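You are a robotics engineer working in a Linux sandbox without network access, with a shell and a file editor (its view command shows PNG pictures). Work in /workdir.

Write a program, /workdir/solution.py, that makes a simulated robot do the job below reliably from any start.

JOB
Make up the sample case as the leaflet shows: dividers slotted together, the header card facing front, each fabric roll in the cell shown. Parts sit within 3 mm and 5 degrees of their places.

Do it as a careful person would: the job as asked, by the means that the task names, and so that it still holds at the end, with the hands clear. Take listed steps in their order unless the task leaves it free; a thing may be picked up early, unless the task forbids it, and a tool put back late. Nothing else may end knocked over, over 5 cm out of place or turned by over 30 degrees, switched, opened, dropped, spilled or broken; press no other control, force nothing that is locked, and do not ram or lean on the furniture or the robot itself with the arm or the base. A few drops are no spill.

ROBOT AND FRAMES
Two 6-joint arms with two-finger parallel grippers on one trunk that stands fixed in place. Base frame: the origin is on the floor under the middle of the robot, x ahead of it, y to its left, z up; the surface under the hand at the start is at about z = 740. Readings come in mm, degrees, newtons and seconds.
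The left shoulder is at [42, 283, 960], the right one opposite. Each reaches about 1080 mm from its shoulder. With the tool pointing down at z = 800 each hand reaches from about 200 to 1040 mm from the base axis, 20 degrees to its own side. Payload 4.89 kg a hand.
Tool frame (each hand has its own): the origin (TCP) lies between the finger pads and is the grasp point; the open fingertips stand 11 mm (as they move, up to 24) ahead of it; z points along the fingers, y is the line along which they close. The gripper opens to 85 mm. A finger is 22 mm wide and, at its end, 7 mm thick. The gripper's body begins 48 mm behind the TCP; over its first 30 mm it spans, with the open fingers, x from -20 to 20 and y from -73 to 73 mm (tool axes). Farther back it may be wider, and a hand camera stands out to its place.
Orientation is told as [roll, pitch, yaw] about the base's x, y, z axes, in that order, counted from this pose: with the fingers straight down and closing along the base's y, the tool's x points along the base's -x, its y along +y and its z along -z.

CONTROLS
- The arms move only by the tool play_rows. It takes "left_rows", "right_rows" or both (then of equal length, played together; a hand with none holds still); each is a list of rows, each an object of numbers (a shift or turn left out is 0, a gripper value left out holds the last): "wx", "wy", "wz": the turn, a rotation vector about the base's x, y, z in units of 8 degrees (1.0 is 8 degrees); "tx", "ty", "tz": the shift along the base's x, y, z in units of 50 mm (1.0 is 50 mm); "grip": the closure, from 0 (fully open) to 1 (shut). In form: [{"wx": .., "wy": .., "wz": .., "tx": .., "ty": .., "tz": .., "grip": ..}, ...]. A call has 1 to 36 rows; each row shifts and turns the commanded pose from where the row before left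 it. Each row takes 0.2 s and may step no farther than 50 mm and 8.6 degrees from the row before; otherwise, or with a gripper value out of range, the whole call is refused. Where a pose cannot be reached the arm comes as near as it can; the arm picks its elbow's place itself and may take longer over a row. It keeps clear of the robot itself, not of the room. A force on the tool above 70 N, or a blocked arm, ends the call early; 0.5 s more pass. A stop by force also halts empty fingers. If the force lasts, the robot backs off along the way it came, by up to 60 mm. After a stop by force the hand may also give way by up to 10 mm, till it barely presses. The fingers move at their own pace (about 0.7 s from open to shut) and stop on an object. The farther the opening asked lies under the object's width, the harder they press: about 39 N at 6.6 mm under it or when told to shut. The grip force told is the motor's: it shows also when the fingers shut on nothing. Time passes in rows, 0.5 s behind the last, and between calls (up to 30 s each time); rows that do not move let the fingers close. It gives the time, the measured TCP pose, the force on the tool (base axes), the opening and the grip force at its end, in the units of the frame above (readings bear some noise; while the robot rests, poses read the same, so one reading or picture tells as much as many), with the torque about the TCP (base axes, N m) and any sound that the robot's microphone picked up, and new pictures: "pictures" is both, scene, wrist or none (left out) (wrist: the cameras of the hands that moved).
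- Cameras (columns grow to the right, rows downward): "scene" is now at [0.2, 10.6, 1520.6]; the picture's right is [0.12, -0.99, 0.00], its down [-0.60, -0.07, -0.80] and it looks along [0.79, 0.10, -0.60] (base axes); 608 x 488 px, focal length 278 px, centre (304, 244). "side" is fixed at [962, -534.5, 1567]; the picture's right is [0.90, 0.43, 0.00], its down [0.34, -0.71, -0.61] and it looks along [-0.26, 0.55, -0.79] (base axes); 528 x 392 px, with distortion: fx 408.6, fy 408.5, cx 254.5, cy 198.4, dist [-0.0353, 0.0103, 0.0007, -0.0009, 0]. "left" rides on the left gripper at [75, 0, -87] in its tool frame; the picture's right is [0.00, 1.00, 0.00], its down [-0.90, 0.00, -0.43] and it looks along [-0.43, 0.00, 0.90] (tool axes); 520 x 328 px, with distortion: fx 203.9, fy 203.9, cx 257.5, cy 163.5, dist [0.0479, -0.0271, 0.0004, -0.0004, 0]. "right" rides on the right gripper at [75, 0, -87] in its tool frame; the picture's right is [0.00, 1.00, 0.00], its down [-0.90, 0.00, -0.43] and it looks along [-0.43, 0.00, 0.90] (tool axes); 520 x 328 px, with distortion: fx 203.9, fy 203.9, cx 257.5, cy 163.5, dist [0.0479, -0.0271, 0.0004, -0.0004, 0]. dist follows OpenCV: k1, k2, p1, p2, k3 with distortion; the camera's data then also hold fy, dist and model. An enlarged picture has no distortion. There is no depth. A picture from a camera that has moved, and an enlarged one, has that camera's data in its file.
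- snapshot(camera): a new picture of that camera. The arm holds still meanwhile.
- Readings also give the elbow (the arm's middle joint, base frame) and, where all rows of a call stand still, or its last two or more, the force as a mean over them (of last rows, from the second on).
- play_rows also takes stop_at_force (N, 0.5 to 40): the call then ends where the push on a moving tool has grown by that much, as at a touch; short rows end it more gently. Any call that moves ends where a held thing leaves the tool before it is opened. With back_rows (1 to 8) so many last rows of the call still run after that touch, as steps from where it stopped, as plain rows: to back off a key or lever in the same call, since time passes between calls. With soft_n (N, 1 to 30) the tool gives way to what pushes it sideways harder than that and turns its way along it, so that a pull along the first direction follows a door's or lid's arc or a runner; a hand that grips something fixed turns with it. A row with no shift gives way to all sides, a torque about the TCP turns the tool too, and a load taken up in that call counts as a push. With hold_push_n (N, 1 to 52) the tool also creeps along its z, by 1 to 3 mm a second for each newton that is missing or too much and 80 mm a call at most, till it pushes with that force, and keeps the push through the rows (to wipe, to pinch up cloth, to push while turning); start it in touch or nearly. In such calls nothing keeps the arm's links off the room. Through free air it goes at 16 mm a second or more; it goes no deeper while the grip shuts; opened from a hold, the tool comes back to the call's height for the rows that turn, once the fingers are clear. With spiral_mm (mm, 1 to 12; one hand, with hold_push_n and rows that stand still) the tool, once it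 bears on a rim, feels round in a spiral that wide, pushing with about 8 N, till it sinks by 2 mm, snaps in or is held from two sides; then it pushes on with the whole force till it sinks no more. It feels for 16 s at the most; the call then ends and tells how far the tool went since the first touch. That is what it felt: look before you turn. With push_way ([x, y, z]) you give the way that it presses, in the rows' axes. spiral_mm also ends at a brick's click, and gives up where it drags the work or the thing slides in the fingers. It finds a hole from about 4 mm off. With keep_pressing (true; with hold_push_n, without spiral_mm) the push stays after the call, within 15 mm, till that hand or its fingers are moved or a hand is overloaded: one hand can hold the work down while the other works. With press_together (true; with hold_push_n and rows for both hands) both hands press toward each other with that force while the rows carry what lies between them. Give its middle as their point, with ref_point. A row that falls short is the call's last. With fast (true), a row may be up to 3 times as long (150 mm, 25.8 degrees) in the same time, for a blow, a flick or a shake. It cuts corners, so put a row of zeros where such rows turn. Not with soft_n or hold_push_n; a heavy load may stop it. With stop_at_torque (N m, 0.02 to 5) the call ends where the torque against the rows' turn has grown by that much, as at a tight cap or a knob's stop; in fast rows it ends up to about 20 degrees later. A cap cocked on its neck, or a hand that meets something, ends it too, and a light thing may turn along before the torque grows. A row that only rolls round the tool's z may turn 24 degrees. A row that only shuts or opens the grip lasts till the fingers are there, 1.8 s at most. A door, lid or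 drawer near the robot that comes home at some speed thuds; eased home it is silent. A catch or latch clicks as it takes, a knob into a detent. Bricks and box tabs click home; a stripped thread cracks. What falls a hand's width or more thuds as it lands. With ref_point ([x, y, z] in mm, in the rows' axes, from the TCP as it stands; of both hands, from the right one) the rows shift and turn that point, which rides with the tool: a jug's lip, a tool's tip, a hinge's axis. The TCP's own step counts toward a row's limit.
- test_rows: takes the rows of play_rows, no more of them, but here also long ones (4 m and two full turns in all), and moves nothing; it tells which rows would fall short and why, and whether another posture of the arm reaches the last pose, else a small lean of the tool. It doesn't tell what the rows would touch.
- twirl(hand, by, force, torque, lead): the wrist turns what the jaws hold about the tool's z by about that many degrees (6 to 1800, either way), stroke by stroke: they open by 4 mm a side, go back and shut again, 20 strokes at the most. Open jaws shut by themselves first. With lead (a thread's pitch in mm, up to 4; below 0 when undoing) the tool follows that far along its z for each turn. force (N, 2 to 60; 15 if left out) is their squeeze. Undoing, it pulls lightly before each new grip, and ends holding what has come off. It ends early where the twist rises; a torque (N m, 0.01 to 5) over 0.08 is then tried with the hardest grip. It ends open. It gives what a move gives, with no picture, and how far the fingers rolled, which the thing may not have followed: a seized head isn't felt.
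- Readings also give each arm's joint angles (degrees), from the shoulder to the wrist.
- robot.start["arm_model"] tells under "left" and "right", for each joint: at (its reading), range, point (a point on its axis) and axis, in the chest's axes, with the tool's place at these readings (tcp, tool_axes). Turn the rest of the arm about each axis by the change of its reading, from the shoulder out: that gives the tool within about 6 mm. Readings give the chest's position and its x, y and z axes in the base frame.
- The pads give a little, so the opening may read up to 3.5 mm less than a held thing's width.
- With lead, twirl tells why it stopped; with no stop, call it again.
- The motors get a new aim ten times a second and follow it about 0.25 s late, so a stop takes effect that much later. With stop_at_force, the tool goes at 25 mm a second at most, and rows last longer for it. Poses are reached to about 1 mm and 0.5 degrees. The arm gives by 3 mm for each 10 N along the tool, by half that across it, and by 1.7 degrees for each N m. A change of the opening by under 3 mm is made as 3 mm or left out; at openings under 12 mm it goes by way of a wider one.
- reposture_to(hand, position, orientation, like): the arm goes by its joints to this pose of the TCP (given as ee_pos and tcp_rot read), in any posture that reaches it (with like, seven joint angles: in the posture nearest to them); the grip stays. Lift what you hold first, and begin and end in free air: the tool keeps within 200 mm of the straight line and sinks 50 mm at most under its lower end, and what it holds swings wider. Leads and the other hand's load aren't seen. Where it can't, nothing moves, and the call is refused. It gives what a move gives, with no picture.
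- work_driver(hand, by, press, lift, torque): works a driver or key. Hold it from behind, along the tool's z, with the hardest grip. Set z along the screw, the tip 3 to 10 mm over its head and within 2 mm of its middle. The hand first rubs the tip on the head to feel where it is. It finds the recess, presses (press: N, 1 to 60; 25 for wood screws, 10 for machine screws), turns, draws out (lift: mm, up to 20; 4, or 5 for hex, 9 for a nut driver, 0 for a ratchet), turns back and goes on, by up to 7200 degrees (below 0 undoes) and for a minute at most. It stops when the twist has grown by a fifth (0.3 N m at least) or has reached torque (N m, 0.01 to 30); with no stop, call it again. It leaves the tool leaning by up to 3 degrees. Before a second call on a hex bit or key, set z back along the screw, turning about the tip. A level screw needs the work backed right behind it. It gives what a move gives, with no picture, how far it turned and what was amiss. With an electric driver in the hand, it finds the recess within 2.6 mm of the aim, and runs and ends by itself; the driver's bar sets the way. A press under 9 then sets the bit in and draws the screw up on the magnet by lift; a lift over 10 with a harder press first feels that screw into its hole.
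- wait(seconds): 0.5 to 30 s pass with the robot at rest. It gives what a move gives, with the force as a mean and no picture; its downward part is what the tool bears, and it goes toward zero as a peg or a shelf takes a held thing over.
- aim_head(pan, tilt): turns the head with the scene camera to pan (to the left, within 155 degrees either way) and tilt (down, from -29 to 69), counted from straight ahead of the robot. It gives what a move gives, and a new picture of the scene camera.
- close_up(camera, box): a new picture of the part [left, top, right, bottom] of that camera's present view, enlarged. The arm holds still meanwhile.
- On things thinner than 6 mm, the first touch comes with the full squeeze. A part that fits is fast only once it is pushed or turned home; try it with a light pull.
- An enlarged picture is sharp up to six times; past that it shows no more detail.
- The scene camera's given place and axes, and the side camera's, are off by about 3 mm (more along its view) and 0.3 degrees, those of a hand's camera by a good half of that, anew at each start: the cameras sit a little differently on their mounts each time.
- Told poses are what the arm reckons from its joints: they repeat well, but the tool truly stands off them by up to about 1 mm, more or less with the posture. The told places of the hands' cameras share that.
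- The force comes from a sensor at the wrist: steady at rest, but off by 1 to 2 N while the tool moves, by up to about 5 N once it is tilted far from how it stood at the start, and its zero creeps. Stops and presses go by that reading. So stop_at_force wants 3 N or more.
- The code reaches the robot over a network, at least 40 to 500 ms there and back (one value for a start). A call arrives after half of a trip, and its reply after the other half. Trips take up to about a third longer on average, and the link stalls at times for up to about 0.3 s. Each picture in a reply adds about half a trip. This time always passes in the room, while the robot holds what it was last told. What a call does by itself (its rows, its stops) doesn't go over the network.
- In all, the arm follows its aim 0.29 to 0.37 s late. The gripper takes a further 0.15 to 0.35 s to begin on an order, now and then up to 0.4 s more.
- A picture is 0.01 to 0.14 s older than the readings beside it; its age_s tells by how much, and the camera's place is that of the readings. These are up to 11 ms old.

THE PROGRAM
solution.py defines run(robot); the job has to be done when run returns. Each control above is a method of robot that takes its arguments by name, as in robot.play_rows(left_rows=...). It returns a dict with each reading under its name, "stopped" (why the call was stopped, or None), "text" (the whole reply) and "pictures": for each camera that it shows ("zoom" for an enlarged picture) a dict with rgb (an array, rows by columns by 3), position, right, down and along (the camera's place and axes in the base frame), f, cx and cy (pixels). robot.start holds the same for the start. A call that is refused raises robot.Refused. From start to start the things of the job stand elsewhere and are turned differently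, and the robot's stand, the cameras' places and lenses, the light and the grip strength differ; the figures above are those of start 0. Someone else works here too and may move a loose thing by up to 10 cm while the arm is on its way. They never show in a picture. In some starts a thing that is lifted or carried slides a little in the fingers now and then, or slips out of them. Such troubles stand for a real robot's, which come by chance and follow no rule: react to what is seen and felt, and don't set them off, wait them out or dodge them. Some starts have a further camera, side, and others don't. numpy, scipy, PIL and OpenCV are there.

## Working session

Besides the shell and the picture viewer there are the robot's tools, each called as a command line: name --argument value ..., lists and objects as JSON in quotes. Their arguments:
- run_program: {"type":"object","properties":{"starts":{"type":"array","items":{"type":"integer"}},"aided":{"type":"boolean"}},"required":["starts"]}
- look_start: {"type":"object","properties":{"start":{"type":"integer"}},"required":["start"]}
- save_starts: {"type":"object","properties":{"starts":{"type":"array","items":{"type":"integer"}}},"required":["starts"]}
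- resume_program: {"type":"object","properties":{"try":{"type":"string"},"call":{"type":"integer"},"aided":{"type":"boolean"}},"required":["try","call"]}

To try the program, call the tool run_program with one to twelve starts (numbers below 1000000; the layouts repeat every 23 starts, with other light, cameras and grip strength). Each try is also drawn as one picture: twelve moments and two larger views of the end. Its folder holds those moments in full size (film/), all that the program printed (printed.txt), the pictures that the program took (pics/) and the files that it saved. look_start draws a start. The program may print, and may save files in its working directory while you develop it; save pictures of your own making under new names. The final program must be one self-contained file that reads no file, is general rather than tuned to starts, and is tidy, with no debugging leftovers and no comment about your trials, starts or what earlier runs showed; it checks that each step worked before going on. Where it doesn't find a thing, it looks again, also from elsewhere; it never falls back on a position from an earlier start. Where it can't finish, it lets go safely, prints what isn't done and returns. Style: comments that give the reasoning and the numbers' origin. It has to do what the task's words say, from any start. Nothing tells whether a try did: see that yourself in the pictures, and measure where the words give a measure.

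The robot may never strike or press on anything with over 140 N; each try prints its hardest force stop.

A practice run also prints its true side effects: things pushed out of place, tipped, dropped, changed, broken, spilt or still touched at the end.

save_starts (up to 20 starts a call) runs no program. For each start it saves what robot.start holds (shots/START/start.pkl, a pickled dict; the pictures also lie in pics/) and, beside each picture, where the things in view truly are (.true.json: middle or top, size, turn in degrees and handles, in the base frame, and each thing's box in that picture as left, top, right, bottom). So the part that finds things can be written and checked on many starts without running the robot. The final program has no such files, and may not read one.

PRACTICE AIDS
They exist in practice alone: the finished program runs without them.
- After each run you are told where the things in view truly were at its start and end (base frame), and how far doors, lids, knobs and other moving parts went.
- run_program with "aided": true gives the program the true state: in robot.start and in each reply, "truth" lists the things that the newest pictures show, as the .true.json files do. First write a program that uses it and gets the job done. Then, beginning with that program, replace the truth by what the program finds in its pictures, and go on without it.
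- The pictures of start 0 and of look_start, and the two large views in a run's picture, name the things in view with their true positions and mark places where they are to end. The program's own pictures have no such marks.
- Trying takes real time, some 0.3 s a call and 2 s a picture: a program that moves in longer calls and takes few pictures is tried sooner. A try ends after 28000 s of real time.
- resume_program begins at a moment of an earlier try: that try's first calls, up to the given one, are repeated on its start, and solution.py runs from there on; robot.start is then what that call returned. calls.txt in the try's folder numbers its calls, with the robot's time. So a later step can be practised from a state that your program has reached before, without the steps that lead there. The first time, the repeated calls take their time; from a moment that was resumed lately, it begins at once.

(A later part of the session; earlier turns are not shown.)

```bash
cd /workdir; ls; wc -l src/*; cat build.sh; cat runs/024_start88/log.txt | head -150
```

```text
base0.py
build.sh
cat.py
dv.py
ed.py
lib.py
mont.py
pics
runs
shots
show_truth.py
solution.py
src
src_v1
start0
t_block.py
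t_cal.py
t_case.py
t_fall.py
t_leaf.py
t_leaf0.py
t_leaf1.py
t_plan.py
t_r4.py
t_x.py
tools.py
v
x_card.py
x_check.py
x_dbg.py
x_drop.py
x_exp.py
x_parts.py
x_pdrop.py
x_pshots.py
x_sab.py
   180 src/10_head.py
   254 src/20_view.py
    66 src/30_case.py
    94 src/35_block.py
   139 src/40_rolls.py
    56 src/45_leaflet.py
   201 src/50_arm.py
   181 src/60_plan.py
   759 src/70_job.py
  1930 total
#!/bin/bash
cd /workdir; cat src/[0-9]*.py > lib.py; cp lib.py solution.py
for f in "$@"; do cat $f >> solution.py; done
python3 -c "import ast;ast.parse(open('solution.py').read())"
CALL 1 survey
leaflet [1074.09   40.     -8.  ] 0.92 edge 617.0 case [829.92  53.26  -8.25   3.42] 0.99 0.9
block [704.43 280.31  -6.45] 0.66 0.81
spots [0.97, 0.93, 0.93, 0.92, 0.92, 0.91, 0.87, 0.87, 0.86, 0.58, 0.58, 0.57]
discs [0.02 0.02 0.04 0.3  0.03 0.02 0.15 0.07 0.13] [0.38 0.33 0.24 0.37 0.4  0.39 0.29 0.34 0.34]
CALL 7 step
first [829.66  51.05  -8.3    1.8 ] [-0.27 -2.21 -0.05 -1.62] 1.0
CALL 9 step
route left (-79.5, 0.0, 90.0) [829.66  51.05  -8.3 ] [829.66  51.05  -2.3 ] 2 [750.99  62.53 796.     0.     0.    81.7 ]
see_case [831.09  48.78  -8.29   2.38] [ 1.43 -2.26  0.01] support 1.0 292
see_case [829.16  47.41  -2.93   2.3 ] [-0.5  -3.64 -0.63] support 0.99 290
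CALL 18 step
shifts [ 0.02  0.01  0.06 -0.07  0.02  0.09  0.07  0.04  0.03 -0.01 -0.07 -0.09]
mount left [0.27 0.05 2.41 0.15 0.04 0.03] [829.18  48.84  -3.     0.  ] [np.float64(1.0), np.float64(1.0), np.float64(0.99), np.float64(1.0)]
CALL 26 step
block [702.67 275.63  -6.56] [ 2.41 -2.24 -0.11] 0.67 0.6
see_case [829.26  49.13  -2.98   0.13] [0.07 0.28 0.02] support 0.84 268
seated long [26.01 25.97] 0.47 45 [0.16 0.35]
PRESSED long [26.01 25.97] -3.37 [ 0.4 -0.1  0.5] 0.0
CALL 33 step
block [702.22 275.49  -6.44] [-0.45 -0.14  0.11] 0.77 0.8
see_case [828.96  48.93  -2.99   0.23] [-0.3  -0.2  -0.02] support 0.83 245
held long [0.   0.38 0.  ] -0.01
low hover [ 0.01 -0.01 45.71] [-0.3  -0.3   0.18]
long inserted [ 0.12 -0.31  0.11] [-0.2  1.2  4.3]
see_case [829.49  48.96  -3.07   0.11] [ 0.52  0.04 -0.08] support 0.82 287
seated long [0.72 0.05] 0.83 48 [0.17 0.28]
CALL 54 step
block [700.42 276.18  -6.49] [-1.79  0.69 -0.05] 0.6 0.78
see_case [829.42  49.3   -2.96  -0.03] [-0.07  0.34  0.11] support 0.83 270
seated card [ 0.12 -1.92] 0.24 38 [0.24 0.71]
TROUBLE the card part is not in its place
CALL 58 survey
leaflet [1068.09   37.     -8.  ] 0.93 edge 612.83 case [827.63  49.75  -2.91   0.23] 1.0 0.87
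block [739.49 272.63  -6.63] 0.91 1.0
spots [0.95, 0.94, 0.93, 0.91, 0.9, 0.87, 0.86, 0.85, 0.84, 0.59, 0.58, 0.58]
CALL 62 step
block [740.46 271.41  -6.74] [ 0.97 -1.22 -0.1 ] 0.91 1.0
see_case [828.99  49.57  -2.96  -0.15] [ 1.36 -0.18 -0.05] support 0.83 246
held card [0.2  0.26 0.  ] -0.08
card at end [ 0.34 -0.57  0.17  0.    0.5  -0.12] [-0.6 -2.1 -0.6] [-0.24  0.08 -0.02]
card upright [ 0.64  0.04 -0.13 -0.2   0.2  -0.02] [-0.4 -1.3  0.2] [-0.28  0.01 -0.01]
card inserted [ 1.66 -0.46  0.57] [-0.3  -0.1  -0.12] [-0.4 -0.1  3.9] [-0.1253215466937263, -0.1267702514917346]
see_case [829.36  50.05  -2.68   0.  ] [0.37 0.48 0.29] support 0.89 229
seated card [0.42 1.78] 0.95 39 [0.15 0.25]
CALL 86 step
block [740.49 271.29  -6.68] [ 0.03 -0.12  0.05] 0.94 1.0
see_case [829.41  49.6   -2.61   0.11] [ 0.05 -0.46  0.06] support 0.81 267
held cross [-0.9   0.12  0.  ] 0.06
low hover [-0.27  0.13 44.83] [ 0.1  -0.1  -0.13]
cross inserted [-0.57  0.02 -1.37] [0.4 0.2 0.6]
see_case [829.55  50.01  -2.69  -0.03] [ 0.14  0.41 -0.08] support 0.86 344
seated cross [0.54 0.64] 0.95 60 [0.15 0.23]
CALL 103 step
block [740.57 271.16  -6.77] [ 0.08 -0.13 -0.09] 0.94 1.0
see_case [829.45  49.8   -2.59   0.01] [-0.1 -0.2  0.1] support 0.86 334
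held cross [ 0.2  -0.02  0.  ] 0.11
low hover [ 0.29  0.21 44.03] [-0.2   0.2  -0.21]
cross inserted [ 0.3  -0.09 -0.77] [0.  0.  2.4]
see_case [829.19  49.37  -2.68   0.18] [-0.26 -0.43 -0.09] support 0.87 386
seated cross [0.59 1.34] 1.0 60 [0.15 0.21]
CALL 121 step
shifts [ 0.    0.05 -0.12  0.    0.   -0.02 -0.05  0.01  0.11  0.04 -0.06  0.07]
mount right [-0.04 -0.87  0.96  0.08  0.14  0.07] [829.39  50.06  -2.71   0.  ] [np.float64(1.0), np.float64(1.0), np.float64(0.99), np.float64(0.99)]
CALL 130 step
plan 0 6.09
roll 0 right [  0.   -28.    27.38] fit [ 2.18  1.34 -0.75] 0.91
held [1.21 0.04 1.63] 0.78 0.95
see_case [829.56  50.39  -2.75   0.14] [ 0.17  0.34 -0.03] support 0.8 223
inserted [-0.03 -0.04  0.87  0.3  -0.1   0.05] [-1.   0.5  2.4]
see_case [829.67  50.29  -2.77   0.42] [ 0.11 -0.1  -0.02] support 0.75 236
set 0 [0.06 0.79] 1.0 0.02
CALL 149 step
plan 1 6.09
roll 1 right [  0.   -28.     9.38] fit [ 0.23  0.01 -0.87] 0.94
held [0.41 0.03 1.99] 0.71 0.91
see_case [829.53  50.43  -2.64   0.24] [-0.15  0.14  0.13] support 0.84 314
inserted [-0.02 -0.2   0.48  0.3  -0.1  -0.36] [-0.3  0.8  0.6]
see_case [829.93  50.3   -2.64   0.4 ] [ 0.4  -0.14  0.01] support 0.87 336
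set 1 [0.52 0.23] 0.94 0.01
CALL 164 step
plan 3 6.49
roll 3 right [  0.   -28.    23.58] fit [ 0.14 -0.11 -0.68] 0.94
held [0.29 0.17 0.43] 0.51 0.86
see_case [829.74  50.22  -2.64   0.08] [-0.19 -0.08 -0.  ] support 0.84 289
inserted [ 0.34 -0.17  0.24 -0.2  -0.2   0.54] [-0.7  1.   2.8]
see_case [830.17  50.15  -2.65   0.45] [ 0.43 -0.07 -0.01] support 0.86 306
set 3 [0.74 0.  ] 0.95 0.07
CALL 183 step
plan 2 6.57
roll 2 right [  0.   -28.    25.12] fit [ 0.58 -0.   -0.94] 0.9
held [ 0.26 -0.25  0.9 ] 0.72 0.9
see_case [829.81  50.3   -2.67   0.3 ] [-0.36  0.15 -0.01] support 0.88 338
inserted [ 0.22 -0.28  0.39 -0.1  -0.2   0.07] [-0.2  0.9  3.1]
see_case [829.75  50.54  -2.65   0.53] [-0.06  0.24  0.02] support 0.83 323
set 2 [ 0.71 -0.37] 0.97 0.01
CALL 202 step
plan 4 6.57
roll 4 right [  0.   -28.    14.63] fit [ 0.22  0.12 -1.06] 0.93
held [ 0.58 -0.11  1.9 ] 0.45 0.95
see_case [830.11  50.66  -2.59   0.21] [0.36 0.12 0.06] support 0.9 305
inserted [-0.57 -0.51  0.66 -0.3   0.1   0.39] [-0.9  0.9  3.5]
see_case [830.07  50.41  -2.65   0.25] [-0.04 -0.25 -0.07] support 0.89 314
set 4 [-0.67 -0.12] 0.98 0.01
CALL 221 step
plan 6 8.2
roll 6 right [  0.   -28.    22.83] fit [-0.83 -0.16 -0.9 ] 0.93
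held [-0.03  0.16  2.6 ] 0.38 0.85
see_case [829.8   50.33  -2.56   0.03] [-0.27 -0.08  0.09] support 0.84 275
inserted [-0.63 -0.31  0.81 -0.1  -0.1   0.16] [-0.7  0.4  4.2]
see_case [829.92  50.13  -2.61   0.05] [ 0.11 -0.2  -0.05] support 0.83 268
set 6 [-0.54 -0.35] 0.89 0.01
CALL 240 step
plan 5 6.57
roll 5 right [  0.   -28.    18.07] fit [ 1.22  0.08 -0.82] 0.93
held [-0.54  0.25  1.6 ] 0.13 0.88
see_case [829.89  50.34  -2.66   0.33] [-0.03  0.21 -0.05] support 0.92 269
inserted [ 0.19  0.13  0.37 -0.1   0.2   0.26] [-0.4  0.9  1. ]
see_case [829.86  50.47  -2.67   0.53] [-0.03  0.13 -0.02] support 0.89 252
set 5 [ 0.11 -0.11] 0.95 0.02
CALL 255 step
plan 7 6.57
roll 7 right [  0.   -28.    10.16] fit [-1.64 -0.23 -0.56] 0.93
held [-0.21 -0.22  1.08] 0.54 0.96
see_case [829.63  50.1   -2.6    0.1 ] [-0.23 -0.37  0.07] support 0.91 230
inserted [ 0.14 -0.31  0.67  0.1   0.1  -0.1 ] [-1.1  0.9  4.1]
see_case [829.94  50.34  -2.61   0.21] [ 0.31  0.24 -0.01] support 0.96 227
set 7 [-0.28  0.09] 0.97 0.03
CALL 274 step
plan 8 6.57
roll 8 right [  0.  -28.   21.7] fit [ 1.38 -0.04 -0.99] 0.93
held [ 0.36 -0.27  2.01] 0.69 0.88
see_case [830.02  50.38  -2.68   0.23] [ 0.07  0.03 -0.07] support 0.91 191
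inserted [-0.56  0.42  0.48  0.   -0.5  -0.02] [0.1 0.9 0.3]
see_case [829.66  50.19  -2.69   0.2 ] [-0.35 -0.19 -0.02] support 0.91 177
set 8 [-0.23  1.24] 0.9 0.03
CALL 293 step
see_case [829.36  49.96  -2.69  -0.06] [-0.3  -0.23 -0.  ] support 0.9 254
set 0 [-0.45  0.27] 0.89 0.01
set 1 [-0.09 -0.57] 0.89 0.01
set 3 [ 0.24 -0.53] 0.92 0.07
set 2 [ 0.03 -1.62] 0.94 0.01
set 4 [-1.4  -0.79] 0.85 0.01
set 6 [-1.06 -0.45] 0.86 0.07
set 5 [-0.4  -1.19] 0.95 0.02
set 7 [-1.12 -0.39] 0.96 0.05
set 8 [-1.47  0.46] 0.89 0.06
TRUE 0 [-1.62  0.18]
TRUE 1 [-0.9  -0.85]
TRUE 2 [-0.23 -0.88]
```

```bash
cd /workdir; cat src/70_job.py
```

```text
# ---------------------------------------------------------------- the job

LOW = TABLE + ROLL_H + 15                          # what is carried stays above the rolls
HIGH = SLOT_FLOOR + SIZE['card'][1] + 18           # and an empty hand above the card
ROLLS_AREA = np.array([820.0, -100.0, TABLE + ROLL_H])     # the middle of the mat's right half
# Of the 3 mm that a part may be off, a third is left for the error of measuring.
TOLERANCE = 2.1


def calibrate(views, fits):
    """A hand camera's mount, and the case's pose, from fits of the case in pictures
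    that were taken with the wrist turned different ways.  The priors are the errors
    that the task gives for the mount and for each pose of the arm."""
    def misses(x):
        found = [x[3:9] / (2, 2, 2, 0.2, 0.2, 0.2), x[9:] / 0.4]
        for view, fit, shift in zip(views, fits, x[9:].reshape(-1, 3)):
            view.remount(x[3:9])
            points = CASE_EDGES.at(x[:3]).points + shift
            off = ((view.project(points) - fit.pixels) * fit.normals).sum(1) * view.mm_per_pixel(points)
            found.append(off[fit.good])
        return np.concatenate(found)

    x = least_squares(misses, np.append(fits[0].value[:3], np.zeros(6 + 3 * len(views)))).x
    say('shifts', x[9:])
    if min(fit.support for fit in fits) < 0.6 or np.abs(x[9:]).max() > 1.5:
        raise Trouble('the case moved while it was looked at')
    return x[3:9], np.append(x[:3], 0.0)


class Job:
    def __init__(self, robot):
        self.robot = robot
        self.left, self.right = Arm(robot, 'left'), Arm(robot, 'right')
        self.head = View(robot.aim_head(pan=0, tilt=42)['pictures']['scene'])
        self.scene_shift = None                    # the head camera's error, once a hand has looked too
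        self.edge = self.case = self.block = self.leaflet = None
        self.colours = None                        # of the roll that belongs in each cell
        self.racked = []                           # the block's slots that still hold a part
        self.fitted = []                           # the seats that are done
        self.rolls = {}                            # cell: where its roll is, while it isn't done
        self.filled = []                           # the cells that are done
        self.pulled = 0.0                          # how far the block has been drawn in

    # ------------------------------------------------------------ moving about

    def things(self, without=None):
        """All that a hand could hit or that could hide something."""
        found = case_boxes(self.case) + block_boxes(self.block, self.racked) + [leaflet_box(self.leaflet)]
        return found + self.contents(without) + [roll for cell, roll in self.rolls.items() if cell != without]

    def contents(self, without=None):
        return ([seat_box(self.case, seat) for seat in self.fitted if seat != without]
                + [self.home(cell) for cell in self.filled if cell != without])

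    def tall_things(self):
        """All but the case and its dividers, on which a roll may have fallen."""
        cards = [seat_box(self.case, seat) for seat in self.fitted if seat[0] == 'card']
        return cards + [self.home(cell) for cell in self.filled] + list(self.rolls.values()) + [leaflet_box(self.leaflet)]

    def home(self, cell):
        return Roll.standing(placed(self.case, CELLS[cell]), FLOOR)

    def travel(self, arm, goal, gap=None):
        """Up, across and down, with the other arm out of the way.  A load goes no
        higher than it must, so that little happens if it slips."""
        if np.linalg.norm((goal - arm.aim)[:2]) < 12 and np.abs(goal - arm.aim)[3:].max() < 8:
            return arm.move(goal, gap=gap)
        if goal[0] != PARKED[arm.side][0]:
            self.park(self.right if arm is self.left else self.left)
        points = np.vstack([hand_skin(PICK_GAP, 12.0)] + ([arm.load] if arm.held else []))
        for level in np.linspace(LOW, HIGH, 5) if arm.held else [HIGH]:
            ends = [shifted(pose, max(level - pose[2] - (points @ tool_axes(pose)[2]).min(), 0.0) * UP)
                    for pose in (arm.aim, goal)]
            if level == HIGH or all(clearance(drawn_in(arm.side, pose), points, self.things()) > 9
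                                    for pose in between(*ends, 12.0)):
                return arm.move(*ends, goal, gap=gap)

    def park(self, arm):
        if np.linalg.norm(arm.pose[:3] - PARKED[arm.side]) > 10:
            self.travel(arm, tool_pose(PARKED[arm.side], 0.0))

    def let_go(self, arm):
        """Sets a load that can't be put in its place down on what is under it."""
        if arm.held:
            arm.feel((TABLE - arm.aim[2]) * UP)
            arm.open(arm.gap + 16)

    # ------------------------------------------------------------ looking

    def vantages(self, point, radius):
        """Pictures of a part of the table: the head's, then each hand's from high up."""
        point = np.array(point, float)
        for arm in (self.left, self.right):
            self.park(arm)
        view = View(zoom(self.robot, 'scene', self.head, point, radius))
        if self.scene_shift is not None:
            view.remount(np.append(view.told_axes @ self.scene_shift, np.zeros(3)))
        yield view
        for arm in sorted((self.left, self.right), key=lambda arm: np.linalg.norm(point - SHOULDER[arm.side])):
            yield self.look_down(arm, point, radius, 1080.0)

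    def look_down(self, arm, point, radius, height, blockers=()):
        # The camera stands 75 mm behind the fingers and looks 25 degrees forward.
        outward = heading(point - SHOULDER[arm.side])
        above = tool_pose((*(point - (0.75 * height - 680) * way(outward))[:2], height), outward)
        self.travel(arm, drawn_in(arm.side, above, 20.0), gap=85.0)
        return arm.look(point, radius, blockers)

    def survey(self):
        """Finds everything on the table afresh."""
        self.racked = [slot for seat, slot in zip(SEATS, TAKEN_FROM) if seat not in self.fitted]
        for view in self.vantages((800, 20, RIM), 440):
            self.edge = find_table_edge(view) if self.edge is None else self.edge
            leaflet, clearness = find_leaflet(view, np.array([1080.0, -50.0]), 300)
            if clearness > 0.65:
                self.leaflet = leaflet
            # The card hides the lip, so the case's way round is then known only from before.
            fit = find_case(view, np.array([800.0, 30.0]), 260,
                            self.case[2] + np.arange(-42.0, 43.0, 3.0) if self.fitted else ALL_ROUND)
            say('leaflet', self.leaflet, clearness, 'edge', self.edge, 'case', fit.value, fit.support, fit.wood)
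            if self.leaflet is not None and fit.support > (0.5 if self.filled else 0.7):
                self.case = fit.value
                break
        else:
            raise Trouble('the case or the leaflet is not to be seen')
        for view in self.vantages((800, 270, RIM), 260) if self.racked else ():
            fit = find_block(view, self.racked, np.array([800.0, 270.0]), 230, np.arange(-70.0, 71.0, 2.0))
            say('block', fit.value, fit.support, fit.agree)
            if fit.support > 0.55:
                self.block = fit.value
                break
        else:
            if self.racked:
                raise Trouble('the block is not to be seen')
        if self.colours is None:
            self.read_leaflet()
        else:
            self.find_rolls()

    def standing_rolls(self, view):
        """The rolls that stand on the table in this picture, and their colours."""
        spots = spot_rolls(view, ROLLS_AREA, 380)
        say('spots', [round(s, 2) for _, s in spots[:12]])
        rolls = [roll for roll, score in spots
                 if score > 0.7 and drag_room(self.case[:2], self.case[2], roll.middle[None, :2])[0] > 10]
        return rolls, np.array([top_colour(view, roll) for roll in rolls])

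    def read_leaflet(self):
        """Gives each cell the roll whose colour is most like that of its disc."""
        for view in self.vantages(ROLLS_AREA, 320):
            rolls, colours = self.standing_rolls(view)
            if len(rolls) >= len(CELLS):
                break
        else:
            raise Trouble('a roll is not to be seen')
        for view in self.vantages(placed(self.leaflet, on_sheet(*DISCS[4])), 220):
            leaflet = find_leaflet(view, placed(self.leaflet, on_sheet(*DISCS[4])), 40)[0]
            view.blockers += case_boxes(self.case) + block_boxes(self.block, self.racked) + rolls
            discs = disc_colours(view, leaflet)
            # One hidden disc gets the roll that is left over.
            cost = np.array([np.zeros(len(rolls)) if d is None else tint_distance(colours, d) for d in discs])
            cells, chosen = linear_sum_assignment(cost)
            say('discs', cost[cells, chosen], np.sort(cost, 1)[:, 1])
            if sum(d is None for d in discs) <= 1 and cost[cells, chosen].max() < 0.45:
                self.colours, self.rolls = colours[chosen], {cell: rolls[k] for cell, k in enumerate(chosen)}
                return
        raise Trouble("the leaflet's plan can't be read")

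    def find_rolls(self):
        """Finds the rolls that aren't done, by their colours.  One that does not
        stand where it stood before is then looked at from near by."""
        before, self.rolls = self.rolls, {}
        for view in self.vantages(ROLLS_AREA, 380):
            missing = [cell for cell in FILL_ORDER if cell not in self.filled and cell not in self.rolls]
            seen = {likest(self.colours, colour): roll
                    for roll, colour in reversed(list(zip(*self.standing_rolls(view))))}
            for cell in set(missing) & set(seen) & set(before):
                if np.linalg.norm(seen[cell].middle - before[cell].middle) < 12:
                    self.rolls[cell] = seen[cell]
            hand = view.blockers
            for cell in (cell for cell in missing if cell not in self.rolls):
                view.blockers = hand + self.tall_things()
                roll, support = ((seen[cell], 1.0) if cell in seen else
                                 find_fallen_roll(view, self.colours, cell, ROLLS_AREA, 380, self.case))
                say('rough', cell, roll.middle, roll.tilt, support)
                keep('lost', view, self.left, colour=self.colours[cell], case=self.case)
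                if support > 0.5:
                    self.inspect_roll(cell, roll.middle)
            if len(self.rolls) + len(self.filled) == len(CELLS):
                return
        raise Trouble('a roll is not to be seen')

    def inspect_roll(self, cell, near):
        """Measures from above how a roll has come to rest."""
        arm = self.right if near[1] < 200 else self.left
        view = self.look_down(arm, near, 100, 960.0, self.tall_things())
        keep('inspect', view, arm, colour=self.colours[cell], case=self.case, near=near)
        roll, support = find_fallen_roll(view, self.colours, cell, near, 80, self.case)
        say('INSPECT', cell, roll.middle, roll.tilt, support)
        if support < 0.6:
            return
        roll = Roll(roll.middle, UP if roll.tilt < 8 else roll.axis * np.sign(roll.axis[2]))
        inside = drag_room(self.case[:2], self.case[2], roll.middle[None, :2])[0] < 0
        if not roll.tilt and roll.top[2] < FLOOR + ROLL_H + 6:
            roll = Roll.standing(roll.middle, FLOOR if inside else TABLE)
        if np.linalg.norm(roll.middle - self.home(cell).middle) < 6:
            self.filled.append(cell)
        else:
            self.rolls[cell] = roll

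    def over_case(self, arm, turned=0.0):
        """Takes a hand to where its camera sees all of the case."""
        yaw = heading(origin_of(self.case) - SHOULDER[arm.side]) + turned
        pose = tool_pose(placed(self.case, (0, 0, 940.0)) - 15 * way(yaw), yaw)
        self.travel(arm, drawn_in(arm.side, pose, 8.0), gap=85.0)

    def see_case(self, arm, blockers=()):
        """Measures the case from where the hand is, and gives the picture."""
        tall = [thing for thing in self.contents() if isinstance(thing, Roll) or thing.half[2] > 30]
        view = arm.look(placed(self.case, (0, 0, RIM)), 130, tall + list(blockers))
        dividers = sum((seat_edges(seat) for seat in self.fitted if seat[0] != 'card'), Edges())

        def refined(guess):
            return fit_case(view, guess, more=dividers, height=0.1 if arm.calibrated else 2.0)

        fit = refined(self.case)
        if fit.support < 0.8:
            near = find_case(view, self.case, 20, self.case[2] + np.arange(-6.0, 7.0, 2.0))
            fit = max(fit, refined(near.value), key=lambda fit: fit.support)
        say('see_case', fit.value, fit.value[:3] - self.case[:3], 'support', fit.support, fit.good.sum())
        if fit.support < 0.65 or fit.error[:2].max() > 0.3:
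            keep('moved', view, arm, case=self.case)
            fit = find_case(arm.look(blockers=blockers), self.case, 130, self.case[2] + np.arange(-45.0, 46.0, 3.0))
            self.case = fit.value if fit.support > 0.5 else self.case
            raise Trouble('the case is not where it was')
        self.case = fit.value
        return view

    def first_look(self):
        """Sets the head's camera right by the left hand's view of the case."""
        seen = self.case
        self.over_case(self.left)
        fit = find_case(self.left.look(placed(seen, (0, 0, RIM)), 150), seen, 24)
        say('first', fit.value, fit.value - seen, fit.support)
        if fit.support < 0.7:
            raise Trouble('the case is not where it was seen')
        self.case = fit.value
        middle = placed(self.case[:3], (CELL_X[1], 0, RIM))
        self.scene_shift = middle - placed(seen, (CELL_X[1], 0, RIM))
        # An error in the head's height had moved everything along its line of sight.
        sight = middle - self.head.eye
        shift = self.scene_shift - self.scene_shift[2] / sight[2] * sight
        self.edge, self.block, self.leaflet = self.edge + shift[0], self.block + shift, self.leaflet + shift
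        self.rolls = {cell: Roll(roll.middle + shift, roll.axis) for cell, roll in self.rolls.items()}

    def calibrate(self, arm):
        views, fits = [], []
        for turned in np.array([135.0, 45.0, -45.0, -135.0]) * (-1 if arm is self.left else 1):
            self.over_case(arm, turned)
            views.append(arm.look(placed(self.case, (0, 0, RIM)), 125, self.contents()))
            near = find_case(views[-1], self.case, 12, self.case[2] + np.arange(-2.0, 3.0, 2.0))
            fits.append(fit_case(views[-1], near.value))
        arm.mount, self.case = calibrate(views, fits)
        arm.mat, arm.calibrated = views[1].mat_colour(), True
        say('mount', arm.side, arm.mount, self.case, [round(fit.support, 2) for fit in fits])

    # ------------------------------------------------------------ the case

    def block_room(self):
        """The outline of the room that the block needs, with its way in and back."""
< truncated lines 273-474 >
                return arm.open(22.0)
        elif len(self.racked) == 1 and self.pulled > 10:
            self.slide_block(-self.pulled)
        self.racked.remove(slot)
        try:
            arm.move(shifted(arm.aim, 25 * UP), step=12.0)
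            self.seat_part(seat)
        except Trouble:
            if arm.held:
                self.rack_part(slot)
            raise
        arm.open(22.0)
        self.press_home(seat)

    def part_heights(self, seat):
        """How far each end of a part in the case stands too high.  That shows from aside."""
        arm, (kind, x, y, turned) = self.left, seat
        aside = (0, -80 * np.sign(y), 0) if y else (-80, 0, 0)
        top = placed(self.case, np.add((x, y, FLOOR + SIZE[kind][1] + 55), aside))
        self.travel(arm, part_grip(kind, top, self.case[2] + turned))
        view = self.see_case(arm)
        view.blockers = arm.outline() + [seat_box(self.case, s) for s in self.fitted if s[0] == 'card' != kind]
        edges = seat_edges(seat)
        share = (edges.points - (x, y, 0)) @ way(turned) / SIZE[kind][0] + 0.5

        def model(heights):
            raised = edges.points + np.outer(heights[0] + share * (heights[1] - heights[0]), UP)
            return Edges(raised, edges.along, edges.inward).at(self.case)

        for guesses in ([(0.0, 0.0), (7.0, 7.0)], itertools.product(np.arange(0.0, 41.0, 8.0), repeat=2)):
            fit = max((Fit(view, model, guess, (6.0, 6.0), (3.0, 1.5, 1.0)) for guess in guesses),
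                      key=lambda fit: fit.support - 0.003 * np.abs(fit.value).max())
            if fit.support > 0.8:
                break
        say('seated', kind, fit.value, fit.support, fit.seen.sum(), fit.error)
        keep(f'seated{len(self.fitted)}', view, arm, case=self.case)
        return fit.value if fit.support > 0.4 else None

    def press_home(self, seat):
        """Sees that a part sits on the case's floor, and presses it down if not."""
        kind, x, y, turned = seat
        self.fitted.append(seat)
        for attempt in range(4):
            heights = self.part_heights(seat)
            if heights is not None and heights.max() < TOLERANCE:
                return
            if heights is None or attempt == 3:
                break
            along = 0.3 * SIZE[kind][0] * np.clip((heights[1] - heights[0]) / 2, -1, 1) * way(turned)
            top = placed(self.case, along + (x, y, FLOOR + SIZE[kind][1]))
            # Leaning fingers touch with a corner, 8 mm from their middle.
            lean = CARD_TILT if kind == 'card' else 0.0
            grip = tip_pose(top + 8 * abs(np.sin(np.radians(lean))) * UP, self.case[2] + turned, lean, 0.0)
            above = shifted(grip, (heights.max() + 12) * UP)
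            arm = self.left if reaches('left', above, 3.0) else self.right
            self.travel(arm, above, gap=0.0)
            arm.feel(-(heights.max() + 16) * UP, 12.0 + 4 * attempt, 3.0)
            say('PRESSED', kind, heights, arm.pose[2] - grip[2], arm.force, arm.gap)
            # The touch measures the height too, and is not misled by a part's lean.
            if abs(heights[1] - heights[0]) < 2 and arm.pose[2] - grip[2] < 1.0:
                return arm.move(shifted(arm.aim, 40 * UP))
        self.fitted.remove(seat)
        raise Trouble(f'the {kind} part is not in its place')

    # ------------------------------------------------------------ the rolls

    def plan_roll(self, cell):
        """The room that the hand has, the arm, its grip on the roll, and its yaw
        against the case's in the cell.  The lean must be the same in both places."""
        things, home, best = self.things(cell), self.home(cell), (-99.0,)
        if any(roll.distance(home.skin(8.0)).min() < -4 for other, roll in self.rolls.items() if other != cell):
            return best
        for arm, lean in itertools.product((self.right, self.left), LEANS):
            ends = [roll_grip(home.top, self.case[2] + yaw, lean) for yaw in CELL_YAWS]
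            ends = [pose for pose in ends if reaches(arm.side, shifted(pose, (ROLL_H + 8) * UP), 0.0)]
            there, end = roomiest(arm.side, ends, RELEASE_GAP, things, 4.0)
            if there > best[0]:
                here, grip = roomiest(arm.side, free_grips(arm.side, self.rolls[cell], lean), PICK_GAP, things)
                if min(here, there) > best[0] + 0.5:
                    best = (min(here, there), arm, grip, end[5] - self.case[2])
            if best[0] >= 4:
                break
        return best

    def take_roll(self, cell, arm, grip):
        expected = self.rolls[cell]
        self.travel(arm, drawn_in(arm.side, shifted(grip, 45 * UP)), gap=PICK_GAP)
        view = arm.look(expected.middle + 10 * UP, 60, self.things(cell))
        keep(f'pick{cell}', view, arm, top=expected.top, axis=expected.axis)
        if expected.tilt or expected.top[2] > FLOOR + ROLL_H:
            roll, support = fit_roll(view, expected, 4.0, 5.0, (6.0, 4.0, 2.5, 1.5, 1.0))
        else:
            roll, support = fit_roll(view, spot_rolls(view, expected.top, 24, expected.top[2] - ROLL_H)[0][0])
        shift, colour = roll.middle - expected.middle, top_colour(view, roll)
        say('roll', cell, arm.side, grip[3:], 'fit', shift, support)
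        if support < 0.55 or (np.linalg.norm(shift) > 12 if expected.tilt else likest(self.colours, colour) != cell):
            raise Trouble('a roll is not where it was')
        if not expected.tilt:                      # the head's picture may have been too bright to show its tint
            self.colours[cell] = colour * self.colours[cell].sum() / colour.sum()
        # Round a fallen roll the hand may have little room, so it feels all of its way.
        arm.move(shifted(grip, shift + (45 if expected.tilt else 22) * UP))
        if arm.feel_to(shifted(grip, shift)) > 4:
            raise Trouble('the fingers met the top of a roll')
        arm.close(roll, 2 * ROLL_R, PICK_GAP)
        # The other rolls were seen in the same picture as this one, and share its error.
        self.rolls = {other: Roll(roll.middle + shift * (1, 1, 0), roll.axis)
                      for other, roll in self.rolls.items() if other != cell}
        arm.move(shifted(arm.aim, 20 * UP), step=12.0)

    def set_down(self, arm, cell, near, lean, room=None):
        """Puts the held roll on a free spot of the table, in reach of the right hand.
        `room` tells how far spots are from what has to stay free."""
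        spots, things = Plan(near, 300.0, 16.0).at(TABLE + ROLL_R).reshape(-1, 3), self.things()
        free = np.min([thing.distance(spots) for thing in things], 0) - ROLL_R
        free = np.minimum(free, room(spots[:, :2]) if room else free)
        good = (free > 35) & (spots[:, 0] > self.edge + 60) & (np.abs(spots[:, 1]) < 380) & (slack('right', spots) > 0)
        for spot in sorted(spots[good], key=lambda spot: np.linalg.norm(spot - near))[:200:2]:
            roll = Roll.standing(spot)
            if lean == CROSSWISE:                  # it must lie so that it can then be stood up
                roll = Roll(spot, way(heading(spot - SHOULDER['right']) + 35))
                if roomiest('right', free_grips('right', roll, 45.0), PICK_GAP, things)[0] < 7:
                    continue
            spare, grip = roomiest(arm.side, free_grips(arm.side, roll, lean), PICK_GAP + 8, things)
            if spare > 6:
                self.travel(arm, shifted(grip, 22 * UP))
                arm.feel(-30 * UP)
                arm.open(PICK_GAP + 8)
                self.rolls[cell] = roll
                return arm.move(shifted(arm.aim, 45 * UP), step=20.0)
        raise Trouble('there is no room to set a roll down')

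    def set_aside(self, cell, room=None, least=1.5):
        """Puts a roll somewhere else, if the fingers have at `least` this room round it."""
        roll, things = self.rolls[cell], self.things(cell)
        for leans in (ALL_LEANS, (CROSSWISE,) if roll.tilt else ()):
            ways = [(*roomiest(arm.side, free_grips(arm.side, roll, lean), PICK_GAP, things), arm, lean)
                    for arm, lean in itertools.product((self.right, self.left), leans)]
            spare, grip, arm, lean = max(ways, key=lambda way: min(way[0], 6.0), default=(-99.0,) * 4)
            if spare > least:
                say('ASIDE', cell, spare, arm.side, grip, lean)
                self.take_roll(cell, arm, grip)
                self.set_down(arm, cell, roll.middle, lean, room)
                return True
        return False

    def seat_roll(self, cell, arm, lean, turned):
        """Carries the held roll to its cell, sees how it hangs, and lowers it in."""
        for _ in range(3):
            shown = self.home(cell).top + (ROLL_H + 18) * UP
            hover = roll_grip(shown, self.case[2] + turned, lean)
            self.travel(arm, hover)
            shown = Roll(shown + (arm.pose - hover)[:3] - ROLL_H / 2 * UP)
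            view = arm.look(shown.middle - 3 * UP, 52)
            keep(f'rheld{cell}', view, arm, top=shown.top)
            held, support = fit_roll(view, shown, 5.0, 5.0, (6.0, 4.0, 2.5, 1.5, 1.0))
            say('held', (held.middle - shown.middle) @ turn('z', hover[5]), held.tilt, support)
            if support < 0.55:
                raise Trouble('the held roll does not show')
            self.see_case(arm, [held])
            # The roll can only have tilted about the line along which the fingers close.
            tilt = np.degrees(np.arcsin(held.axis @ way(hover[5])))
            lean = -arm.pose[4] + tilt if abs(tilt) > 1.5 else lean
            home = tool_pose(self.home(cell).middle, self.case[2] + turned, lean)
            home = shifted(home, -tool_axes(home) @ ((held.middle - arm.pose[:3]) @ tool_axes(arm.pose)))
            ready = shifted(home, (RIM + 4 - FLOOR) * UP)
            arm.move(shifted(home, (ROLL_H + 8) * UP), ready, step=15.0)
            arm.settle(ready)
            if arm.feel(-12 * UP, 5.0, 2.0) < 2:
                arm.feel((home[2] - 1 - arm.aim[2]) * UP, 5.0, 3.0)
            say('inserted', arm.pose - home, arm.force)
            if arm.pose[2] - home[2] < 10:
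                return
        raise Trouble('a roll does not go into its cell')

    def check_roll(self, view, arm, cell):
        """Takes a cell off the list of those done unless its roll stands in its middle."""
        view.blockers = arm.outline() + self.things(cell)
        roll, support = fit_roll(view, self.home(cell))
        off = (roll.middle - self.home(cell).middle)[:2]
        say('set', cell, off @ turn('z', self.case[2])[:2, :2], support, tint_distance(top_colour(view, roll), self.colours[cell]))
        if support < 0.55 or likest(self.colours, top_colour(view, roll)) != cell:
            self.filled.remove(cell)
            raise Trouble('a roll is not in its cell')
        if np.linalg.norm(off) > TOLERANCE:
            say('OFF', cell)
            self.filled.remove(cell)
            self.rolls[cell] = Roll.standing(roll.middle, FLOOR)

    def fill_cell(self, cell, arm, grip, turned):
        origin = self.rolls[cell].middle
        self.take_roll(cell, arm, grip)
        try:
            self.seat_roll(cell, arm, -grip[4], turned)
        except Trouble:
            if arm.held:
                self.set_down(arm, cell, origin, -grip[4])
            raise
        arm.open(RELEASE_GAP)
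        self.filled.append(cell)
        arm.move(shifted(arm.aim, 50 * UP), step=20.0)
        self.check_roll(self.see_case(arm), arm, cell)

    def next_roll(self):
        """Deals with the first roll round which the fingers have room; those that have
        fallen come first.  At a pinch the fingers may brush a neighbour."""
        order = sorted(self.rolls, key=lambda cell: (not self.rolls[cell].tilt and self.rolls[cell].top[2] < FLOOR + ROLL_H,
                                                     FILL_ORDER.index(cell)))
        for least, cell in itertools.product((1.5, -2.5), order):
            if self.rolls[cell].tilt:
                if self.set_aside(cell, least=least):
                    return
                continue
            room, *plan = self.plan_roll(cell)
            say('plan', cell, room)
            if room > least:
                return self.fill_cell(cell, *plan)
        if self.case_is_workable():
            raise Trouble('there is no room for the fingers round a roll')
        self.drag_case()

    # ------------------------------------------------------------ the whole

    def step(self):
        """Does the next thing that is due.  Gives whether the job is done."""
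        if self.scene_shift is None:
            self.first_look()
        elif not self.filled and not self.case_is_workable():
            self.drag_case()
        elif not self.left.calibrated:
            self.calibrate(self.left)
        elif len(self.fitted) < len(SEATS):
            self.fit_part(SEATS[len(self.fitted)], TAKEN_FROM[len(self.fitted)])
        elif not self.right.calibrated:
            self.calibrate(self.right)
        elif self.rolls:
            self.next_roll()
        else:
            self.over_case(self.right)
            view = self.see_case(self.right)
            keep('final', view, self.right, case=self.case)
            for cell in list(self.filled):
                self.check_roll(view, self.right, cell)
            return not self.rolls
        return False

    def do(self):
        """Step by step; after a trouble everything is looked at again.  Without
        troubles the job takes 19 steps."""
        troubles, unsure = 0, True
        for _ in range(60):
            try:
                if unsure:
                    self.let_go(self.left)
                    self.let_go(self.right)
                    self.survey()
                if self.step():
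                    return
                troubles, unsure = 0, False
            except (Trouble, self.robot.Refused) as trouble:
                say('TROUBLE', trouble)
                troubles, unsure = troubles + 1, True
                if troubles > 3:
                    raise
        raise Trouble('it takes too many tries')

    def undone(self):
        parts = [PART_NAMES[seat[0]] for seat in SEATS if seat not in self.fitted]
        cells = [f'row {cell // 3 + 1} column {cell % 3 + 1}' for cell in range(len(CELLS)) if cell not in self.filled]
        return ', '.join(parts + [f'the roll for {cell}' for cell in cells]) or 'the last check'


def run(robot):
    job = Job(robot)
    try:
        job.do()
        print('The case is made up.')
    except (Trouble, robot.Refused) as trouble:
        print(f'Stopped, as {trouble}.  Not done: {job.undone()}.')
    for arm in (job.left, job.right):
        try:
            job.let_go(arm)
            job.park(arm)
        except (Trouble, robot.Refused) as trouble:
            print(f'The {arm.side} hand is not parked, as {trouble}.')
    summary(job)
```

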